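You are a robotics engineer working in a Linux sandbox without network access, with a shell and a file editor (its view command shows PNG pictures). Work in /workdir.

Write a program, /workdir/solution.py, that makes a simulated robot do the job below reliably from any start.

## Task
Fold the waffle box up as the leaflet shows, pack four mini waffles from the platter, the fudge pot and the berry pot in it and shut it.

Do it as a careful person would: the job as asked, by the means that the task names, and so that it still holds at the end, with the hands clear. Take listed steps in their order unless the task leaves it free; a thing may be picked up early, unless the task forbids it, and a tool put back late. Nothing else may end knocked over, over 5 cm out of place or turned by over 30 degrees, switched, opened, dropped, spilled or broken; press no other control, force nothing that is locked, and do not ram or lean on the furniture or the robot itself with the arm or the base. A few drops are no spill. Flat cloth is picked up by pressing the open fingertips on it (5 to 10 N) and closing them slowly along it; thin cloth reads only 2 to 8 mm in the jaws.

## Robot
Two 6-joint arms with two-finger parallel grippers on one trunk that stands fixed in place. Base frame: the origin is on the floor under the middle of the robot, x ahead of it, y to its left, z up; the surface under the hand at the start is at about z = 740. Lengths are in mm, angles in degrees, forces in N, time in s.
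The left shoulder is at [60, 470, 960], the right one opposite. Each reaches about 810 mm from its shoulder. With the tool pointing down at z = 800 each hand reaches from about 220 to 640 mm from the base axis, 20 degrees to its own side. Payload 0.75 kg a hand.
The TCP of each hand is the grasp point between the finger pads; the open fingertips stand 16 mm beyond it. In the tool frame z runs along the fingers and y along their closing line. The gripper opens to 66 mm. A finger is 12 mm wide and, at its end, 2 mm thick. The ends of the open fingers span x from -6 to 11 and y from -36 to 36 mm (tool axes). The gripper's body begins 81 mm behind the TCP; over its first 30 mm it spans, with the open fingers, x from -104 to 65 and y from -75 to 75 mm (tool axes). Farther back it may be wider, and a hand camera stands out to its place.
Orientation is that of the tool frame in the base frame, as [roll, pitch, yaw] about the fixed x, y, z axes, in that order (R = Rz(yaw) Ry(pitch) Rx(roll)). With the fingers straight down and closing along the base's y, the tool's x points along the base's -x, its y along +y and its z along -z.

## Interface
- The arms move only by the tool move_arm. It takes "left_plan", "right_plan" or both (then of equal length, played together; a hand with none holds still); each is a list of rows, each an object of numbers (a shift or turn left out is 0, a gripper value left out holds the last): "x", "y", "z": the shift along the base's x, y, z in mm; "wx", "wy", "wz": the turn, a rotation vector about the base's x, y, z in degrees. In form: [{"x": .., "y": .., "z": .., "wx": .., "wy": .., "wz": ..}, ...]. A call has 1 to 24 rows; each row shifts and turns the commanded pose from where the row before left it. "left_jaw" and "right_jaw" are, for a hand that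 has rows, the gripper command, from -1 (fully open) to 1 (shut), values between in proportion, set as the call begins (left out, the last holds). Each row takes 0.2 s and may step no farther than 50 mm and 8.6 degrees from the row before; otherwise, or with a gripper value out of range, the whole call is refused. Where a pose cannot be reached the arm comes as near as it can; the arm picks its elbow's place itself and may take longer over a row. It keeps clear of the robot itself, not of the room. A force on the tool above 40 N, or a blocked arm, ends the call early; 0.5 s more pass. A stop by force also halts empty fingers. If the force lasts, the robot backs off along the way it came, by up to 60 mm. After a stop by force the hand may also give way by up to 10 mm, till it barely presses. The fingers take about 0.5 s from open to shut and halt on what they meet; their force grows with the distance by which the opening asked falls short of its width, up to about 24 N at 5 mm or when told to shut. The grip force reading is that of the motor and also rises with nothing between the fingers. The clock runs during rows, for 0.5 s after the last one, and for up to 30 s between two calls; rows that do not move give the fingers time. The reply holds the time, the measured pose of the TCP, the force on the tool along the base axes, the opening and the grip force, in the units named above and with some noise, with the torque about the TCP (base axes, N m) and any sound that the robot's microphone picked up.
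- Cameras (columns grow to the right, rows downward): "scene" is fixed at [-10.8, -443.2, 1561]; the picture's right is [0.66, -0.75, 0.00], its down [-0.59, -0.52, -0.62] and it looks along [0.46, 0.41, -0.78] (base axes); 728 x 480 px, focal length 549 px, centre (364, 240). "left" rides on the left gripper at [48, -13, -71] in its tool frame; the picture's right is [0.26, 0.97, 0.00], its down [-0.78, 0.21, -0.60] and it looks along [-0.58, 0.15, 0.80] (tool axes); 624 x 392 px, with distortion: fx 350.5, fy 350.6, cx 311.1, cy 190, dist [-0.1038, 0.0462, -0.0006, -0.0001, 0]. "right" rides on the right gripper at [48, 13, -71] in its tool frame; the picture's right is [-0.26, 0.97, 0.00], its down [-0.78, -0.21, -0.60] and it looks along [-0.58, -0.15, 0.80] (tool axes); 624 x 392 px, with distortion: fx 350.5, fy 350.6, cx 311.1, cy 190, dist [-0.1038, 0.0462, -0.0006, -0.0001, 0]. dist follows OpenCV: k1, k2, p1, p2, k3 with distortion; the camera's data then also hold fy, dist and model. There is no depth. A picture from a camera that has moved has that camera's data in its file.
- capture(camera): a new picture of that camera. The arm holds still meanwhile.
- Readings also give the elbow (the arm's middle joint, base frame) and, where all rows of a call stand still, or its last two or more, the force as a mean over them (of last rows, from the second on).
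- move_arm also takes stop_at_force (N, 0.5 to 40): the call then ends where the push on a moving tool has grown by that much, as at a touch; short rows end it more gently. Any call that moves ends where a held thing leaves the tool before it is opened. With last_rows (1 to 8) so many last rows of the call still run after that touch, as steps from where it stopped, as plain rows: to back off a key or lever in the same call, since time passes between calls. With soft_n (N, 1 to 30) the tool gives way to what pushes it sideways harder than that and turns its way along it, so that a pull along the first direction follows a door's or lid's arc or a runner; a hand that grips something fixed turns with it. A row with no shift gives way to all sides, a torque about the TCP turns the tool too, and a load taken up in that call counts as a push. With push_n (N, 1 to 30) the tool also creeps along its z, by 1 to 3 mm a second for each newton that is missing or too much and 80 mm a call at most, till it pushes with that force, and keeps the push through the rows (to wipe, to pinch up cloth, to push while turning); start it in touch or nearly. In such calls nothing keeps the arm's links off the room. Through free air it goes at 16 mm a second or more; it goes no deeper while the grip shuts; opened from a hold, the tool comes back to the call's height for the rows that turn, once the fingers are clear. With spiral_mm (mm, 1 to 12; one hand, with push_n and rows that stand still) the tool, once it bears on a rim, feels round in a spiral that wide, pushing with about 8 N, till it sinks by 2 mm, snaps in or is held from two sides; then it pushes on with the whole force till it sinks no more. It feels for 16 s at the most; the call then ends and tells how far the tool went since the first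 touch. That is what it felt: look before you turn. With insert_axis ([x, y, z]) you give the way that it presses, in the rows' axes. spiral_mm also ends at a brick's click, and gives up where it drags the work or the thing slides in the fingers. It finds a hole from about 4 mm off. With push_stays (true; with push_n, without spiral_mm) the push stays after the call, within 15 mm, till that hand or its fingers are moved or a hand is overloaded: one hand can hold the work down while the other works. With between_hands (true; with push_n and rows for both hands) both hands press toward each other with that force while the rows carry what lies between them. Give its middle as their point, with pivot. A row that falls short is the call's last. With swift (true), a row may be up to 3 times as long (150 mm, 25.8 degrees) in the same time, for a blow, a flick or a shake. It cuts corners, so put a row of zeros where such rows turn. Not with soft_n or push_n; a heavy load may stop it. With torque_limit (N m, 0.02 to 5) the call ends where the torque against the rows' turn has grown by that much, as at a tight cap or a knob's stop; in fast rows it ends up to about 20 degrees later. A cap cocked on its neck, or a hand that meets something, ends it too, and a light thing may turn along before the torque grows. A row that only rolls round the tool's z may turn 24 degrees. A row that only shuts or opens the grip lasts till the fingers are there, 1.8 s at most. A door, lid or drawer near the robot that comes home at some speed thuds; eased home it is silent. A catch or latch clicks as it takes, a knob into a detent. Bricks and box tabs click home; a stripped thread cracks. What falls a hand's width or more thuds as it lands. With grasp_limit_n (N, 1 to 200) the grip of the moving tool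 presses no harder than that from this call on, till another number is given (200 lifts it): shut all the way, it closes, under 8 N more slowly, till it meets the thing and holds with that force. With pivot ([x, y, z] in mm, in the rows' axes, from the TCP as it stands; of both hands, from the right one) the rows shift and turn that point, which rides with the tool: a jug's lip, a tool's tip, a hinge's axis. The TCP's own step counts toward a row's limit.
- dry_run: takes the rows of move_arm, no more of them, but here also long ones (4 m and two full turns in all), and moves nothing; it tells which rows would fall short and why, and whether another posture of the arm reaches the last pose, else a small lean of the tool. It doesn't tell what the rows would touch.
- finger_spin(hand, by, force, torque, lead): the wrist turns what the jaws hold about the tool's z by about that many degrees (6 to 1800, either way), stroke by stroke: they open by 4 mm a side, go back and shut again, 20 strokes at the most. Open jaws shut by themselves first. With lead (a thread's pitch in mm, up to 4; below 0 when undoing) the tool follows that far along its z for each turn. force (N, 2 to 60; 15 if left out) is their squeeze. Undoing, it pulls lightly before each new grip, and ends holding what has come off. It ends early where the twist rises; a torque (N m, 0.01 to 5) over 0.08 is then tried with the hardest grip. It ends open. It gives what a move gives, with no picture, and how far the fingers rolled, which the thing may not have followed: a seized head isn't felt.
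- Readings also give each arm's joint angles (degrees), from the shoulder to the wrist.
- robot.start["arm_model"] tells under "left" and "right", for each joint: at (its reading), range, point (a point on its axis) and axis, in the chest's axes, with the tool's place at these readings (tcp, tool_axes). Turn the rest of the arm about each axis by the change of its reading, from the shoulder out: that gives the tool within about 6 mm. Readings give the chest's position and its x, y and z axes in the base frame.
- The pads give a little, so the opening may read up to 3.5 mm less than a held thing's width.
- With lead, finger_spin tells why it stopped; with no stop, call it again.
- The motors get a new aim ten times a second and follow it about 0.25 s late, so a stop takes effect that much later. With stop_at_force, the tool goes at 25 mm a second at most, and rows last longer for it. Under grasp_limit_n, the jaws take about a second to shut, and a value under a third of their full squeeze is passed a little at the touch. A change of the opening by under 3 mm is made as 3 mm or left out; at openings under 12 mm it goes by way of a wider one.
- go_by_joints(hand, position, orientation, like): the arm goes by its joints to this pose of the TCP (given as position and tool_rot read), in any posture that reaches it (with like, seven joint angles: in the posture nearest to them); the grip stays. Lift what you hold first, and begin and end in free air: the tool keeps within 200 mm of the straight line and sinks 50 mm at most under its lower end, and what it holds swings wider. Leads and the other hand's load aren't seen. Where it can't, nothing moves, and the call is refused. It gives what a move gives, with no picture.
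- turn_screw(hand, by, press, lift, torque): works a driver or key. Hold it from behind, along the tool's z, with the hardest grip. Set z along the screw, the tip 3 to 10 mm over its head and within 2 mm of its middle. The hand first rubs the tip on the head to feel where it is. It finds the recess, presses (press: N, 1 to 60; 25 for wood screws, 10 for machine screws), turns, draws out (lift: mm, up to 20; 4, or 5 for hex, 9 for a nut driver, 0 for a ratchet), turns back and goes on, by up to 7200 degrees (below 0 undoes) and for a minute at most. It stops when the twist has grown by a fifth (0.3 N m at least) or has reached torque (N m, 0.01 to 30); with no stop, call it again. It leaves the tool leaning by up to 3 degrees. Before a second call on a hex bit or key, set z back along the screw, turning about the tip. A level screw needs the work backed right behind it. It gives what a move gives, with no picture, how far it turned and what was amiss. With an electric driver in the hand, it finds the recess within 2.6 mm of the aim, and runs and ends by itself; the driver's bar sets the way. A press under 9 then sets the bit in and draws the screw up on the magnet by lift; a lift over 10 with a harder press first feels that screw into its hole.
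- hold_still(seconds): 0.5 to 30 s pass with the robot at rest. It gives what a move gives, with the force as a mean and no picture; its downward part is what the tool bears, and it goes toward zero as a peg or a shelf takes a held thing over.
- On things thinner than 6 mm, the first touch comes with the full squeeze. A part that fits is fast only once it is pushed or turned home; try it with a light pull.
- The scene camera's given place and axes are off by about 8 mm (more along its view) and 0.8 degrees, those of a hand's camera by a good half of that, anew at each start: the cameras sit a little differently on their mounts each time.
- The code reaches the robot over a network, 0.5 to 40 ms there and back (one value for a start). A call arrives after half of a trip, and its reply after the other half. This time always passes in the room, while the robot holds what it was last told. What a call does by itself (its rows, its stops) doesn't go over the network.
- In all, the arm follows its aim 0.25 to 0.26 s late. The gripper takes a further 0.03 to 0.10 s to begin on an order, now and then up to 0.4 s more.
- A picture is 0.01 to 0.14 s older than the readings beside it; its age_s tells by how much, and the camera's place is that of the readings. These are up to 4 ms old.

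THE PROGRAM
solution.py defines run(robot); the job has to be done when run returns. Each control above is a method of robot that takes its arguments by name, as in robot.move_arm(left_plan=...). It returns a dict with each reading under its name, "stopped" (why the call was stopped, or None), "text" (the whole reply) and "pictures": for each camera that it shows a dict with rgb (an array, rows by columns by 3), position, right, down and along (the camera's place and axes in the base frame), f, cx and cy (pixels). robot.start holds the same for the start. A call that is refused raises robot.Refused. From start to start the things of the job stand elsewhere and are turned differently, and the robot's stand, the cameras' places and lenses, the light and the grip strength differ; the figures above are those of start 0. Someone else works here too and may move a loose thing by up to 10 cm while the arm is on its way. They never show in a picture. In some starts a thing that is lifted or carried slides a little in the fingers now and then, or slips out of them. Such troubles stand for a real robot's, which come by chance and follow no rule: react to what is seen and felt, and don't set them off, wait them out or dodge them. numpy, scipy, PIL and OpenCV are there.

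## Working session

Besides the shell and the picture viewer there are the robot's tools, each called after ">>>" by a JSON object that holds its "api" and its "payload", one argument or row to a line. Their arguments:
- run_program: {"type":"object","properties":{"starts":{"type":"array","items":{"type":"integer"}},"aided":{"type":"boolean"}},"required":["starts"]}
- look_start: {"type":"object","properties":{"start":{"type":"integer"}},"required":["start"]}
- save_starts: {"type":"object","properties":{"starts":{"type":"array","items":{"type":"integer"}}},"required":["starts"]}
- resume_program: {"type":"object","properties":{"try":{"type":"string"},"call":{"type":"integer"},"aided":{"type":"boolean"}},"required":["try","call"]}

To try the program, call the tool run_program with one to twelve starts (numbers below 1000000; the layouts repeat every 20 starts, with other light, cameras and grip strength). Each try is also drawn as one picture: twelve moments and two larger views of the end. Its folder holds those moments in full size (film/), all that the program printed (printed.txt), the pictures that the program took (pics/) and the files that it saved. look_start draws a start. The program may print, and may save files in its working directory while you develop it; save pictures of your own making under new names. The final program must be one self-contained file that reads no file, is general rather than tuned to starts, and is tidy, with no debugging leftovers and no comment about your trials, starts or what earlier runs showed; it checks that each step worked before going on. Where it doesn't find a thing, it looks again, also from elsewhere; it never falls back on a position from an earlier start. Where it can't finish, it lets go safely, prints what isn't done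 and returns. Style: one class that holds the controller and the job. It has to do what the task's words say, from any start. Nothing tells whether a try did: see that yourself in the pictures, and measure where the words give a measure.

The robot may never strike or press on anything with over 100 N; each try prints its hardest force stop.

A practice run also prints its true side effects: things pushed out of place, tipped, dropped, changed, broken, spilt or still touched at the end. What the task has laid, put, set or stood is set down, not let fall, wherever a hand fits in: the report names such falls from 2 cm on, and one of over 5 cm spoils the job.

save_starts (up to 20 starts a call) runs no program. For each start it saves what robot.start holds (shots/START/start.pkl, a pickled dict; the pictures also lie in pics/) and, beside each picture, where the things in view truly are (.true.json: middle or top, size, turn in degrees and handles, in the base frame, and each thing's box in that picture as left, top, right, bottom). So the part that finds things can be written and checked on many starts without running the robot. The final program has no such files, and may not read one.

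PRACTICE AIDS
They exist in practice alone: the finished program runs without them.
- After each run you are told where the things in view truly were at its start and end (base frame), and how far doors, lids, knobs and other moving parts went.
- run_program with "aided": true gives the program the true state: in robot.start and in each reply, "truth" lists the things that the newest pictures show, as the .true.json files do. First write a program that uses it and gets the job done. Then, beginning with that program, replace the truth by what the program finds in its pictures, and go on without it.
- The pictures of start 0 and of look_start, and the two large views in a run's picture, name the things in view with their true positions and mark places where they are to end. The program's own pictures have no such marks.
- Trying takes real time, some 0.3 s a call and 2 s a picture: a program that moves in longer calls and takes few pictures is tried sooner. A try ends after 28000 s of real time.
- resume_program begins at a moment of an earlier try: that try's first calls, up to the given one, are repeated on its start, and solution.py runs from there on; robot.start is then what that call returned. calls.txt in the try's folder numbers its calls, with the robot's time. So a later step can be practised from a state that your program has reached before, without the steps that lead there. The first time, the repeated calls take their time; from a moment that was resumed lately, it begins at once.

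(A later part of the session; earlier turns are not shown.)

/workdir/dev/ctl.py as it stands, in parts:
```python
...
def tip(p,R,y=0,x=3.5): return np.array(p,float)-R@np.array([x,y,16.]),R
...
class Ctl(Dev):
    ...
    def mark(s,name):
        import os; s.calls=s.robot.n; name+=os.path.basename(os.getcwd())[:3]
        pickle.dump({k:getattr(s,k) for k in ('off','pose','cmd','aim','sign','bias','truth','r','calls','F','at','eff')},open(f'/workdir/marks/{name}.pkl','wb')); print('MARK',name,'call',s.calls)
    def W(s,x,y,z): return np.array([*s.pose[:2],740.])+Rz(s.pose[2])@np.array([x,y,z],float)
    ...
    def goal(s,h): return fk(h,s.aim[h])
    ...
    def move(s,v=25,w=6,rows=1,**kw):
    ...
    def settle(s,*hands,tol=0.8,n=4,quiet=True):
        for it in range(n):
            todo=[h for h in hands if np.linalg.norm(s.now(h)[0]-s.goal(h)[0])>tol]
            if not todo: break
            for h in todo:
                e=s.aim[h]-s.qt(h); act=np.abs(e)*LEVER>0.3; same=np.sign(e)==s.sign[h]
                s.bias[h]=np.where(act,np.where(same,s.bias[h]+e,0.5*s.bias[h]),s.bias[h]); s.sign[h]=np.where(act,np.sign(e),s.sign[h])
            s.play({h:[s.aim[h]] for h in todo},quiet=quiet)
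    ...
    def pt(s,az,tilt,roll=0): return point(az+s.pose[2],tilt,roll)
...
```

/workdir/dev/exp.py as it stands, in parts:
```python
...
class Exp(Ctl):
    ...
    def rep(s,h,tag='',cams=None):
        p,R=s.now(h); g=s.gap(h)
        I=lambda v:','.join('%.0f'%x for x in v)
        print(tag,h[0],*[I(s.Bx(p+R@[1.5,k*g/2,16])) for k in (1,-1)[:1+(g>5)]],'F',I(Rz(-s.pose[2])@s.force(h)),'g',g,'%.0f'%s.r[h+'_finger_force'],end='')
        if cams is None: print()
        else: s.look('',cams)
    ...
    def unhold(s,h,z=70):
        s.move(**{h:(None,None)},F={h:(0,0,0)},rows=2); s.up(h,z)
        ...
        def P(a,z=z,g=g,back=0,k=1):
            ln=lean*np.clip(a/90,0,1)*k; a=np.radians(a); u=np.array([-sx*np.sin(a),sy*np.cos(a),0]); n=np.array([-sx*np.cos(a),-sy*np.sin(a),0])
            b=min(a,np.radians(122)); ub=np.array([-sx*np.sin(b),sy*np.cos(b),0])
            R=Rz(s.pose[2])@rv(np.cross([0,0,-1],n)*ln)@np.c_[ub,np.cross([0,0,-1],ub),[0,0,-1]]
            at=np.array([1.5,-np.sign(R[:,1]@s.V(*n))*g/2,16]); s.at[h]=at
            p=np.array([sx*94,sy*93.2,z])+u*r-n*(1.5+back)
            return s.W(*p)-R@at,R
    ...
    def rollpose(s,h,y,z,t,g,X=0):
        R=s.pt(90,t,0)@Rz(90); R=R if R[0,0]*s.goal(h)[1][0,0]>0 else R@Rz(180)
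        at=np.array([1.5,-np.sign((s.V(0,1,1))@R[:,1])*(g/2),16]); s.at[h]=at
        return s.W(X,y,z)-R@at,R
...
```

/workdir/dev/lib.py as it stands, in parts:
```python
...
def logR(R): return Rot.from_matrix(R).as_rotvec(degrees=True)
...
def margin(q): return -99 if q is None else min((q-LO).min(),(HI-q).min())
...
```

>>> {"api": "resume_program", "payload": {
  "try": "054_start3",
  "call": 302,
  "aided": true
}}

```text
start 3: the program ran to its end; ended at 572 s after 19 calls; force stops 0; side effects: wx box is still touched; wx box front is still touched; wx box inner is still touched; picture: runs/055_start3/film.png
truly, at the start (base frame, mm): waffle box middle [473.0, 55.0, 741.0], turned -14.0 degrees; mini waffle middle [399.0, -221.0, 758.0], turned -96.0 degrees; waffle box inside top [473.0, 56.0, 743.0], turned -14.0 degrees; mini waffle middle [387.0, -305.0, 758.0], turned -101.0 degrees; mini waffle middle [472.0, -317.0, 758.0], turned -95.0 degrees; mini waffle middle [484.0, -234.0, 758.0], turned -100.0 degrees; fudge pot middle [569.0, -246.0, 764.0], turned -89.0 degrees; berry pot middle [557.0, -329.0, 764.0], turned -109.0 degrees; waffle box left side middle [359.0, 84.0, 741.0], turned to 0.0 degrees (shut 90.0, open 0.0); waffle box left front ear middle [329.0, -35.0, 741.0], turned to -0.0 degrees (shut 90.0, open 0.0); platter middle [477.0, -275.0, 744.0], turned -98.0 degrees; waffle box front wall middle [442.0, -64.0, 741.0], turned to -0.0 degrees (shut 90.0, open 0.0); waffle box wall top middle [435.0, -92.0, 741.0], turned to -0.0 degrees (shut 90.0, open 0.0); waffle box inner wall middle [428.0, -119.0, 741.0], turned to 0.0 degrees (shut 90.0, open 0.0); waffle box left back ear middle [389.0,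 202.0, 741.0], turned to 0.0 degrees (shut 90.0, open 0.0); waffle box back wall middle [503.0, 173.0, 741.0], turned to -0.0 degrees (shut 90.0, open 0.0)
truly, at the end (base frame, mm): waffle box middle [357.0, 49.0, 741.0], turned -3.0 degrees; mini waffle middle [399.0, -221.0, 758.0], turned -96.0 degrees; waffle box inside top [357.0, 51.0, 743.0], turned -3.0 degrees; mini waffle middle [387.0, -305.0, 758.0], turned -101.0 degrees; mini waffle middle [472.0, -317.0, 758.0], turned -95.0 degrees; mini waffle middle [484.0, -234.0, 758.0], turned -100.0 degrees; fudge pot middle [569.0, -246.0, 764.0], turned -89.0 degrees; berry pot middle [557.0, -329.0, 764.0], turned -109.0 degrees; waffle box inner wall middle [352.0, -41.0, 771.0], turned to 119.0 degrees (shut 90.0, open 0.0); waffle box front wall middle [352.0, -47.0, 767.0], turned to 90.5 degrees (shut 90.0, open 0.0); waffle box wall top middle [352.0, -44.0, 794.0], turned to 60.6 degrees (shut 90.0, open 0.0); waffle box back wall middle [364.0, 171.0, 741.0], turned to 0.1 degrees (shut 90.0, open 0.0); waffle box left side middle [265.0, 54.0, 767.0], turned to 87.9 degrees (shut 90.0, open 0.0); waffle box left back ear middle [268.0, 175.0, 767.0], turned to -7.6 degrees (shut 90.0, open 0.0); waffle box right side middle [449.0, 44.0, 767.0], turned to 87.9 degrees (shut 90.0, open 0.0); waffle box right back ear middle [461.0, 165.0, 767.0], turned to -9.4 degrees (shut 90.0, open 0.0)
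truly, parts that move: waffle box left side turns from 90 (shut) to 0 (open) degrees: 0 at the start, 0 to 87.9 on the way, 87.9 at the end; waffle box left front ear turns from 90 (shut) to 0 (open) degrees: -0 at the start, -0 to -0 on the way, -0 at the end; waffle box front wall turns from 90 (shut) to 0 (open) degrees: -0 at the start, -0 to 90.6 on the way, 90.5 at the end; waffle box wall top turns from 90 (shut) to 0 (open) degrees: -0 at the start, -0 to 60.6 on the way, 60.6 at the end; waffle box inner wall turns from 90 (shut) to 0 (open) degrees: 0 at the start, 0 to 130.7 on the way, 119 at the end; waffle box left back ear turns from 90 (shut) to 0 (open) degrees: 0 at the start, -7.6 to 0 on the way, -7.6 at the end; waffle box back wall turns from 90 (shut) to 0 (open) degrees: -0 at the start, -0 to 0.1 on the way, 0.1 at the end; waffle box right side turns from 90 (shut) to 0 (open) degrees: 86.6 at the start, 86.5 to 87.9 on the way, 87.9 at the end
wait r -0,-85,33 -0,-95,33 F -0,0,3 g 10.4 18   (356.8,48.8,-3.0|0) top=49 in=124 fw=90 N=88 Nbe=-8 F=88 Fbe=-9
(22, 6) r 0,-87,32 0,-95,32 F -2,-3,20 g 8.1 23   (356.8,48.8,-3.0|0) top=58 in=121 fw=90 N=88 Nbe=-8 F=88 Fbe=-9
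(22, 12) r 0,-87,32 0,-95,32 F -3,-4,24 g 8.1 22   (356.8,48.8,-3.0|0) top=59 in=120 fw=90 N=88 Nbe=-8 F=88 Fbe=-9
(18, 16) r 0,-87,31 0,-95,31 F -4,-7,32 g 8.4 23   (356.8,48.8,-3.0|0) top=60 in=120 fw=90 N=88 Nbe=-8 F=88 Fbe=-9
(14, 18) r 1,-86,28 1,-95,28 F -4,-7,33 g 8.4 23   (357.0,49.0,-3.0|0) in=119 top=60 fw=90 N=88 Nbe=-8 F=88 Fbe=-9
(10, 18) r 1,-87,24 1,-95,24 F -4,-6,33 g 8.4 23   (357.0,49.0,-3.0|0) in=119 fw=90 top=61 N=88 Nbe=-8 F=88 Fbe=-9
MARK j055 call 321
```

```bash
cd /workdir
cat >> dev/exp.py <<'E'
    def dry(s,**T):
        rows={}
        for h,ps in T.items():
            cur=s.cmd[h]; rows[h+'_plan']=[]
            for p,R in ps:
                rows[h+'_plan'].append(dict(zip(('x','y','z','wx','wy','wz'),map(float,np.r_[p-cur[0],logR(R@cur[1].T)])))); cur=(p,R)
        try: return s.robot.dry_run(**rows)['text']
        except s.robot.Refused as e: return 'REF '+str(e)
E
cat > solution.py <<'E'
import sys; sys.path.insert(0,'/workdir/dev')
from exp import *
import re
def run(robot):
    d=Exp(robot,'/workdir/marks/j055.pkl'); h='right'
    print(d.goal(h)[1][:,0])
    first=True
    for Xr,Xl in ((55,-65),(70,-75),(-55,65),(0,-80)):
      for az,t in ((-90,37),(-65,37),(-115,37)):
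        out=[]
        for roll in (0,90,180,-90):
            Rr=d.rollpose(h,-94,25,0,10,Xr); R=d.pt(az,t,roll); q=ik('left',*tip(d.W(Xl,-92,56),R))
            if margin(q)<2: out.append('x'); continue
            q0=d.aim['left']; q1=q.copy(); q1[0]-=25; mid=[fk('left',q0+(q1-q0)*k/3) for k in (1,2,3)]
            mid=[(p+[0,0,60],R_) for p,R_ in mid]
            tx=d.dry(left=mid+[fk('left',q)],right=[Rr]*4)
            if first: print(tx); first=False
            m=re.findall(r'row (\d): ([^;]*); short by ([\d.]+)',tx); out.append([(a,b[-9:],c) for a,b,c in m] or 'ok')
        print(Xr,Xl,az,t,out)
E
```

```text
(no output)
```

>>> {"api": "resume_program", "payload": {
  "try": "055_start3",
  "call": 321,
  "aided": true
}}

```text
start 3: the program ran to its end; ended at 572 s after 43 calls; force stops 0; side effects: wx box is still touched; wx box front is still touched; wx box inner is still touched; picture: runs/056_start3/film.png
truly, at the start (base frame, mm): waffle box middle [473.0, 55.0, 741.0], turned -14.0 degrees; mini waffle middle [399.0, -221.0, 758.0], turned -96.0 degrees; waffle box inside top [473.0, 56.0, 743.0], turned -14.0 degrees; mini waffle middle [387.0, -305.0, 758.0], turned -101.0 degrees; mini waffle middle [472.0, -317.0, 758.0], turned -95.0 degrees; mini waffle middle [484.0, -234.0, 758.0], turned -100.0 degrees; fudge pot middle [569.0, -246.0, 764.0], turned -89.0 degrees; berry pot middle [557.0, -329.0, 764.0], turned -109.0 degrees; waffle box left side middle [359.0, 84.0, 741.0], turned to 0.0 degrees (shut 90.0, open 0.0); waffle box left front ear middle [329.0, -35.0, 741.0], turned to -0.0 degrees (shut 90.0, open 0.0); platter middle [477.0, -275.0, 744.0], turned -98.0 degrees; waffle box front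 wall middle [442.0, -64.0, 741.0], turned to -0.0 degrees (shut 90.0, open 0.0); waffle box wall top middle [435.0, -92.0, 741.0], turned to -0.0 degrees (shut 90.0, open 0.0); waffle box inner wall middle [428.0, -119.0, 741.0], turned to 0.0 degrees (shut 90.0, open 0.0); waffle box left back ear middle [389.0, 202.0, 741.0], turned to 0.0 degrees (shut 90.0, open 0.0); waffle box back wall middle [503.0, 173.0, 741.0], turned to -0.0 degrees (shut 90.0, open 0.0)
truly, at the end (base frame, mm): waffle box middle [357.0, 49.0, 741.0], turned -3.0 degrees; mini waffle middle [399.0, -221.0, 758.0], turned -96.0 degrees; waffle box inside top [357.0, 51.0, 743.0], turned -3.0 degrees; mini waffle middle [387.0, -305.0, 758.0], turned -101.0 degrees; mini waffle middle [472.0, -317.0, 758.0], turned -95.0 degrees; mini waffle middle [484.0, -234.0, 758.0], turned -100.0 degrees; fudge pot middle [569.0, -246.0, 764.0], turned -89.0 degrees; berry pot middle [557.0, -329.0, 764.0], turned -109.0 degrees; waffle box inner wall middle [352.0, -41.0, 771.0], turned to 118.8 degrees (shut 90.0, open 0.0); waffle box front wall middle [352.0, -47.0, 767.0], turned to 90.5 degrees (shut 90.0, open 0.0); waffle box wall top middle [352.0, -44.0, 794.0], turned to 60.7 degrees (shut 90.0, open 0.0); waffle box back wall middle [364.0, 171.0, 741.0], turned to 0.1 degrees (shut 90.0, open 0.0); waffle box left side middle [265.0, 54.0, 767.0], turned to 87.9 degrees (shut 90.0, open 0.0); waffle box left back ear middle [268.0, 175.0, 767.0], turned to -7.6 degrees (shut 90.0, open 0.0); waffle box right side middle [449.0, 44.0, 767.0], turned to 87.9 degrees (shut 90.0, open 0.0); waffle box right back ear middle [461.0, 165.0, 767.0], turned to -9.4 degrees (shut 90.0, open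 0.0)
truly, parts that move: waffle box left side turns from 90 (shut) to 0 (open) degrees: 0 at the start, 0 to 87.9 on the way, 87.9 at the end; waffle box left front ear turns from 90 (shut) to 0 (open) degrees: -0 at the start, -0 to -0 on the way, -0 at the end; waffle box front wall turns from 90 (shut) to 0 (open) degrees: -0 at the start, -0 to 90.5 on the way, 90.5 at the end; waffle box wall top turns from 90 (shut) to 0 (open) degrees: -0 at the start, -0 to 60.7 on the way, 60.7 at the end; waffle box inner wall turns from 90 (shut) to 0 (open) degrees: 0 at the start, 0 to 127.8 on the way, 118.8 at the end; waffle box left back ear turns from 90 (shut) to 0 (open) degrees: 0 at the start, -7.6 to 0 on the way, -7.6 at the end; waffle box back wall turns from 90 (shut) to 0 (open) degrees: -0 at the start, -0 to 0.1 on the way, 0.1 at the end; waffle box right side turns from 90 (shut) to 0 (open) degrees: 87.1 at the start, 87.1 to 87.9 on the way, 87.9 at the end
[-1.   0.1 -0. ]
every row is in reach
55 -65 -90 37 ['ok', 'ok', 'ok', 'ok']
55 -65 -65 37 ['ok', 'ok', 'ok', 'ok']
55 -65 -115 37 ['ok', 'x', 'ok', [('4', 'other arm', '40.0')]]
70 -75 -90 37 ['ok', 'ok', 'ok', 'ok']
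70 -75 -65 37 ['ok', 'ok', 'ok', 'ok']
70 -75 -115 37 ['ok', 'x', 'ok', [('4', 'other arm', '46.0')]]
-55 65 -90 37 ['ok', 'ok', 'ok', 'ok']
-55 65 -65 37 ['ok', [('4', 'other arm', '53.0')], 'ok', 'ok']
-55 65 -115 37 ['ok', 'x', 'ok', 'ok']
0 -80 -90 37 [[('4', 'other arm', '93.0')], [('4', 'other arm', '88.0')], 'ok', [('4', 'other arm', '81.0')]]
0 -80 -65 37 [[('4', 'other arm', '100.0')], 'ok', 'x', [('4', 'other arm', '77.0')]]
0 -80 -115 37 [[('4', 'other arm', '93.0')], 'x', [('4', 'other arm', '62.0')], [('4', 'other arm', '90.0')]]
```

```bash
cd /workdir; cat > solution.py <<'E'
import sys; sys.path.insert(0,'/workdir/dev')
from exp import *
def run(robot):
    d=Exp(robot,'/workdir/marks/j055.pkl'); h='right'; cams=['right','scene']; A=lambda *a:d.rollpose(h,*a)
    d.move(right=A(-98,24,0,9),F={h:(0,0,0)},rows=2); d.move(right=A(-98,24,0,9),right_jaw=1,grasp_limit_n=5,rows=3); d.rep(h,'light',cams)
    d.unhold('left',110); R=d.pt(-90,37,180)
    d.move(left=tip(d.W(-78,30,125),R),left_jaw=1); d.move(left=tip(d.W(-78,-92,125),R))
    at=np.array([-6,0,16.]); d.at['left']=at; P=lambda z:(d.W(-78,-92.5,z)-R@at,R)
    d.move(left=P(66)); d.settle('left'); d.move(left=P(57),v=3); d.rep('left','touch',cams)
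    for z,f in ((56,6),(55,12),(54,18),(53,24)):
        d.move(left=P(z),F={'left':(0,0,-f)},rows=3); d.rep('left',f,cams)
    d.mark('k')
E
```

```text
(no output)
```

>>> {"api": "resume_program", "payload": {
  "try": "055_start3",
  "call": 321,
  "aided": true
}}

```text
start 3: the program crashed; ended at 579 s after 8 calls; force stops 0; side effects: wx box front is still touched; wx box inner is still touched; picture: runs/057_start3/film.png
truly, at the start (base frame, mm): waffle box middle [473.0, 55.0, 741.0], turned -14.0 degrees; mini waffle middle [399.0, -221.0, 758.0], turned -96.0 degrees; waffle box inside top [473.0, 56.0, 743.0], turned -14.0 degrees; mini waffle middle [387.0, -305.0, 758.0], turned -101.0 degrees; mini waffle middle [472.0, -317.0, 758.0], turned -95.0 degrees; mini waffle middle [484.0, -234.0, 758.0], turned -100.0 degrees; fudge pot middle [569.0, -246.0, 764.0], turned -89.0 degrees; berry pot middle [557.0, -329.0, 764.0], turned -109.0 degrees; waffle box left side middle [359.0, 84.0, 741.0], turned to 0.0 degrees (shut 90.0, open 0.0); waffle box left front ear middle [329.0, -35.0, 741.0], turned to -0.0 degrees (shut 90.0, open 0.0); platter middle [477.0, -275.0, 744.0], turned -98.0 degrees; waffle box front wall middle [442.0, -64.0, 741.0], turned to -0.0 degrees (shut 90.0, open 0.0); waffle box wall top middle [435.0, -92.0, 741.0], turned to -0.0 degrees (shut 90.0, open 0.0); waffle box inner wall middle [428.0, -119.0, 741.0], turned to 0.0 degrees (shut 90.0, open 0.0); waffle box left back ear middle [389.0, 202.0, 741.0], turned to 0.0 degrees (shut 90.0, open 0.0); waffle box back wall middle [503.0, 173.0, 741.0], turned to -0.0 degrees (shut 90.0, open 0.0)
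truly, at the end (base frame, mm): waffle box middle [357.0, 48.0, 744.0], turned -3.0 degrees; mini waffle middle [399.0, -221.0, 758.0], turned -96.0 degrees; waffle box inside top [357.0, 50.0, 745.0], turned -3.0 degrees; mini waffle middle [387.0, -305.0, 758.0], turned -101.0 degrees; mini waffle middle [472.0, -317.0, 758.0], turned -95.0 degrees; mini waffle middle [484.0, -234.0, 758.0], turned -100.0 degrees; fudge pot middle [569.0, -246.0, 764.0], turned -89.0 degrees; berry pot middle [557.0, -329.0, 764.0], turned -109.0 degrees; waffle box inner wall middle [352.0, -41.0, 774.0], turned to 119.2 degrees (shut 90.0, open 0.0); waffle box front wall middle [351.0, -47.0, 771.0], turned to 90.5 degrees (shut 90.0, open 0.0); waffle box wall top middle [352.0, -44.0, 798.0], turned to 60.1 degrees (shut 90.0, open 0.0); waffle box left side middle [265.0, 54.0, 769.0], turned to 87.9 degrees (shut 90.0, open 0.0); waffle box right side middle [449.0, 44.0, 769.0], turned to 87.9 degrees (shut 90.0, open 0.0); waffle box back wall middle [364.0, 170.0, 742.0], turned to 0.7 degrees (shut 90.0, open 0.0); waffle box left back ear middle [268.0, 176.0, 767.0], turned to -7.6 degrees (shut 90.0, open 0.0); waffle box right back ear middle [461.0, 164.0, 767.0], turned to -9.4 degrees (shut 90.0, open 0.0)
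truly, parts that move: waffle box left side turns from 90 (shut) to 0 (open) degrees: 0 at the start, 0 to 87.9 on the way, 87.9 at the end; waffle box left front ear turns from 90 (shut) to 0 (open) degrees: -0 at the start, -0 to -0 on the way, -0 at the end; waffle box front wall turns from 90 (shut) to 0 (open) degrees: -0 at the start, -0 to 90.5 on the way, 90.5 at the end; waffle box wall top turns from 90 (shut) to 0 (open) degrees: -0 at the start, -0 to 60.6 on the way, 60.1 at the end; waffle box inner wall turns from 90 (shut) to 0 (open) degrees: 0 at the start, 0 to 119.2 on the way, 119.2 at the end; waffle box left back ear turns from 90 (shut) to 0 (open) degrees: 0 at the start, -7.6 to 0 on the way, -7.6 at the end; waffle box back wall turns from 90 (shut) to 0 (open) degrees: -0 at the start, -0 to 0.8 on the way, 0.7 at the end; waffle box right side turns from 90 (shut) to 0 (open) degrees: 87.9 at the start, 87.9 to 87.9 on the way, 87.9 at the end
light r 0,-87,26 1,-95,26 F -0,2,-8 g 8.7 7   (356.4,48.8,-3.2|1) in=119 fw=90 top=60 N=88 Nbe=-8 F=88 Fbe=-9
  NOTE left hand out of reach, approached as far as the arm can row 5 (row 5: the arm would meet the other arm; short by 9.0 mm and 0.0 degrees)
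Traceback (most recent call last):
  File "solution.py", line 7, in run
    d.move(left=tip(d.W(-78,30,125),R),left_jaw=1); d.move(left=tip(d.W(-78,-92,125),R))
                                                    ~~~~~~^^^^^^^^^^^^^^^^^^^^^^^^^^^^^^
  File "/workdir/dev/ctl.py", line 94, in move
    s.play(Q,**kw)
    ~~~~~~^^^^^^^^
  File "/workdir/dev/ctl.py", line 64, in play
    if 'out of reach' in s.r['text']: raise RuntimeError('fell short')
                                      ^^^^^^^^^^^^^^^^^^^^^^^^^^^^^^^^
RuntimeError: fell short
```

```bash
cd /workdir; python3 - <<'E'
s=open('solution.py').read()
s=s.replace("F={h:(0,0,0)},rows=2)","F={h:(0,0,-10)},rows=2)").replace("d.move(left=tip(d.W(-78,30,125),R),left_jaw=1); d.move(left=tip(d.W(-78,-92,125),R))","d.move(left=tip(d.W(-78,30,72),R),left_jaw=1); d.move(left=tip(d.W(-78,-70,70),R))").replace("'left',110","'left',70").replace("P(66)","P(63)")
open('solution.py','w').write(s)
E
```

```text
(no output)
```

>>> {"api": "resume_program", "payload": {
  "try": "055_start3",
  "call": 321,
  "aided": true
}}

```text
start 3: the program crashed; ended at 589 s after 26 calls; force stops 0; side effects: wx box front is still touched; wx box inner is still touched; wx box left side is still touched; picture: runs/058_start3/film.png
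truly, at the start (base frame, mm): waffle box middle [473.0, 55.0, 741.0], turned -14.0 degrees; mini waffle middle [399.0, -221.0, 758.0], turned -96.0 degrees; waffle box inside top [473.0, 56.0, 743.0], turned -14.0 degrees; mini waffle middle [387.0, -305.0, 758.0], turned -101.0 degrees; mini waffle middle [472.0, -317.0, 758.0], turned -95.0 degrees; mini waffle middle [484.0, -234.0, 758.0], turned -100.0 degrees; fudge pot middle [569.0, -246.0, 764.0], turned -89.0 degrees; berry pot middle [557.0, -329.0, 764.0], turned -109.0 degrees; waffle box left side middle [359.0, 84.0, 741.0], turned to 0.0 degrees (shut 90.0, open 0.0); waffle box left front ear middle [329.0, -35.0, 741.0], turned to -0.0 degrees (shut 90.0, open 0.0); platter middle [477.0, -275.0, 744.0], turned -98.0 degrees; waffle box front wall middle [442.0, -64.0, 741.0], turned to -0.0 degrees (shut 90.0, open 0.0); waffle box wall top middle [435.0, -92.0, 741.0], turned to -0.0 degrees (shut 90.0, open 0.0); waffle box inner wall middle [428.0, -119.0, 741.0], turned to 0.0 degrees (shut 90.0, open 0.0); waffle box left back ear middle [389.0, 202.0, 741.0], turned to 0.0 degrees (shut 90.0, open 0.0); waffle box back wall middle [503.0, 173.0, 741.0], turned to -0.0 degrees (shut 90.0, open 0.0)
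truly, at the end (base frame, mm): waffle box middle [362.0, 31.0, 742.0], turned -3.0 degrees; mini waffle middle [399.0, -221.0, 758.0], turned -96.0 degrees; mini waffle middle [387.0, -305.0, 758.0], turned -101.0 degrees; mini waffle middle [472.0, -317.0, 758.0], turned -95.0 degrees; mini waffle middle [484.0, -234.0, 758.0], turned -100.0 degrees; fudge pot middle [569.0, -246.0, 764.0], turned -89.0 degrees; berry pot middle [557.0, -329.0, 764.0], turned -109.0 degrees; waffle box inner wall middle [358.0, -59.0, 771.0], turned to 118.9 degrees (shut 90.0, open 0.0); waffle box front wall middle [358.0, -66.0, 767.0], turned to 90.5 degrees (shut 90.0, open 0.0); waffle box wall top middle [358.0, -62.0, 794.0], turned to 60.6 degrees (shut 90.0, open 0.0); waffle box left side middle [270.0, 35.0, 767.0], turned to 88.0 degrees (shut 90.0, open 0.0); waffle box right side middle [454.0, 27.0, 767.0], turned to 88.0 degrees (shut 90.0, open 0.0); waffle box left back ear middle [271.0, 156.0, 767.0], turned to -7.6 degrees (shut 90.0, open 0.0); waffle box back wall middle [368.0, 153.0, 742.0], turned to -0.0 degrees (shut 90.0, open 0.0); waffle box right back ear middle [464.0, 148.0, 767.0], turned to -9.4 degrees (shut 90.0, open 0.0); platter middle [477.0, -275.0, 744.0], turned -98.0 degrees
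truly, parts that move: waffle box left side turns from 90 (shut) to 0 (open) degrees: 0 at the start, 0 to 88 on the way, 88 at the end; waffle box left front ear turns from 90 (shut) to 0 (open) degrees: -0 at the start, -0 to -0 on the way, -0 at the end; waffle box front wall turns from 90 (shut) to 0 (open) degrees: -0 at the start, -0 to 90.5 on the way, 90.5 at the end; waffle box wall top turns from 90 (shut) to 0 (open) degrees: -0 at the start, -0 to 60.6 on the way, 60.6 at the end; waffle box inner wall turns from 90 (shut) to 0 (open) degrees: 0 at the start, 0 to 119 on the way, 118.9 at the end; waffle box left back ear turns from 90 (shut) to 0 (open) degrees: 0 at the start, -7.6 to 0 on the way, -7.6 at the end; waffle box back wall turns from 90 (shut) to 0 (open) degrees: -0 at the start, -0 to 0.2 on the way, -0 at the end; waffle box right side turns from 90 (shut) to 0 (open) degrees: 87.9 at the start, 87.9 to 88 on the way, 88 at the end
light r 0,-87,23 0,-96,23 F 1,3,1 g 8.7 7   (356.4,48.8,-3.2|0) in=119 fw=90 top=61 N=88 Nbe=-8 F=88 Fbe=-9
touch l -71,-95,61 F 3,23,10 g 0.0 20   (363.2,32.8,-2.6|0) in=119 fw=90 top=61 N=88 F=88 Nbe=-8 Fbe=-9
6 l -75,-94,56 F 6,15,9 g 0.0 20   (362.8,31.8,-2.4|0) in=119 fw=90 top=61 N=88 F=88 Nbe=-8 Fbe=-9
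12 l -77,-93,53 F 5,15,16 g 0.0 21   (362.6,31.8,-2.4|0) in=119 fw=90 top=61 N=88 F=88 Nbe=-8 Fbe=-9
18 l -78,-92,50 F 5,13,19 g 0.0 20   (362.2,30.8,-2.6|0) in=119 fw=90 top=61 N=88 F=88 Nbe=-8 Fbe=-9
  NOTE left hand out of reach, approached as far as the arm can row 2 (row 2: the arm would meet the robot's body; short by 4.0 mm and 0.0 degrees)
Traceback (most recent call last):
  File "solution.py", line 11, in run
    d.move(left=P(z),F={'left':(0,0,-f)},rows=3); d.rep('left',f,cams)
    ~~~~~~^^^^^^^^^^^^^^^^^^^^^^^^^^^^^^^^^^^^^^
  File "/workdir/dev/ctl.py", line 94, in move
    s.play(Q,**kw)
    ~~~~~~^^^^^^^^
  File "/workdir/dev/ctl.py", line 64, in play
    if 'out of reach' in s.r['text']: raise RuntimeError('fell short')
                                      ^^^^^^^^^^^^^^^^^^^^^^^^^^^^^^^^
RuntimeError: fell short
```

```bash
cd /workdir; ls; ls dev marks; wc -l dev/*.py; cat solution.py
```

```text
dev
marks
pics
runs
shots
solution.py
start0
dev:
__pycache__
boxmodel.py
cam.py
ctl.py
exp.py
fit.py
lib.py
mont.py
plot.py
reach.py
seq_front.py
t1.py
t2.py
t3.py
t4.py
t5.py
t6.py
t7.py
t8.py

marks:
a.pkl
a036.pkl
a037.pkl
a046.pkl
a047.pkl
b.pkl
b037.pkl
b039.pkl
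b047.pkl
b051.pkl
c.pkl
c025.pkl
c039.pkl
c048.pkl
c051.pkl
c052.pkl
c053.pkl
d.pkl
d040.pkl
d049.pkl
d050.pkl
d051.pkl
d052.pkl
d053.pkl
e.pkl
e031.pkl
e042.pkl
e043.pkl
f.pkl
f032.pkl
f042.pkl
f043.pkl
g033.pkl
g042.pkl
g044.pkl
h034.pkl
h044.pkl
h050.pkl
h051.pkl
h052.pkl
h053.pkl
i045.pkl
i054.pkl
j055.pkl
p053.pkl
stiff.pkl
stuck.pkl
   47 dev/boxmodel.py
   37 dev/cam.py
  127 dev/ctl.py
  185 dev/exp.py
   60 dev/fit.py
  103 dev/lib.py
   16 dev/mont.py
    7 dev/plot.py
   18 dev/reach.py
   24 dev/seq_front.py
   15 dev/t1.py
   38 dev/t2.py
   40 dev/t3.py
   18 dev/t4.py
   17 dev/t5.py
   14 dev/t6.py
   23 dev/t7.py
   13 dev/t8.py
  802 total
import sys; sys.path.insert(0,'/workdir/dev')
from exp import *
def run(robot):
    d=Exp(robot,'/workdir/marks/j055.pkl'); h='right'; cams=['right','scene']; A=lambda *a:d.rollpose(h,*a)
    d.move(right=A(-98,24,0,9),F={h:(0,0,-10)},rows=2); d.move(right=A(-98,24,0,9),right_jaw=1,grasp_limit_n=5,rows=3); d.rep(h,'light',cams)
    d.unhold('left',70); R=d.pt(-90,37,180)
    d.move(left=tip(d.W(-78,30,72),R),left_jaw=1); d.move(left=tip(d.W(-78,-70,70),R))
    at=np.array([-6,0,16.]); d.at['left']=at; P=lambda z:(d.W(-78,-92.5,z)-R@at,R)
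    d.move(left=P(63)); d.settle('left'); d.move(left=P(57),v=3); d.rep('left','touch',cams)
    for z,f in ((56,6),(55,12),(54,18),(53,24)):
        d.move(left=P(z),F={'left':(0,0,-f)},rows=3); d.rep('left',f,cams)
    d.mark('k')
```

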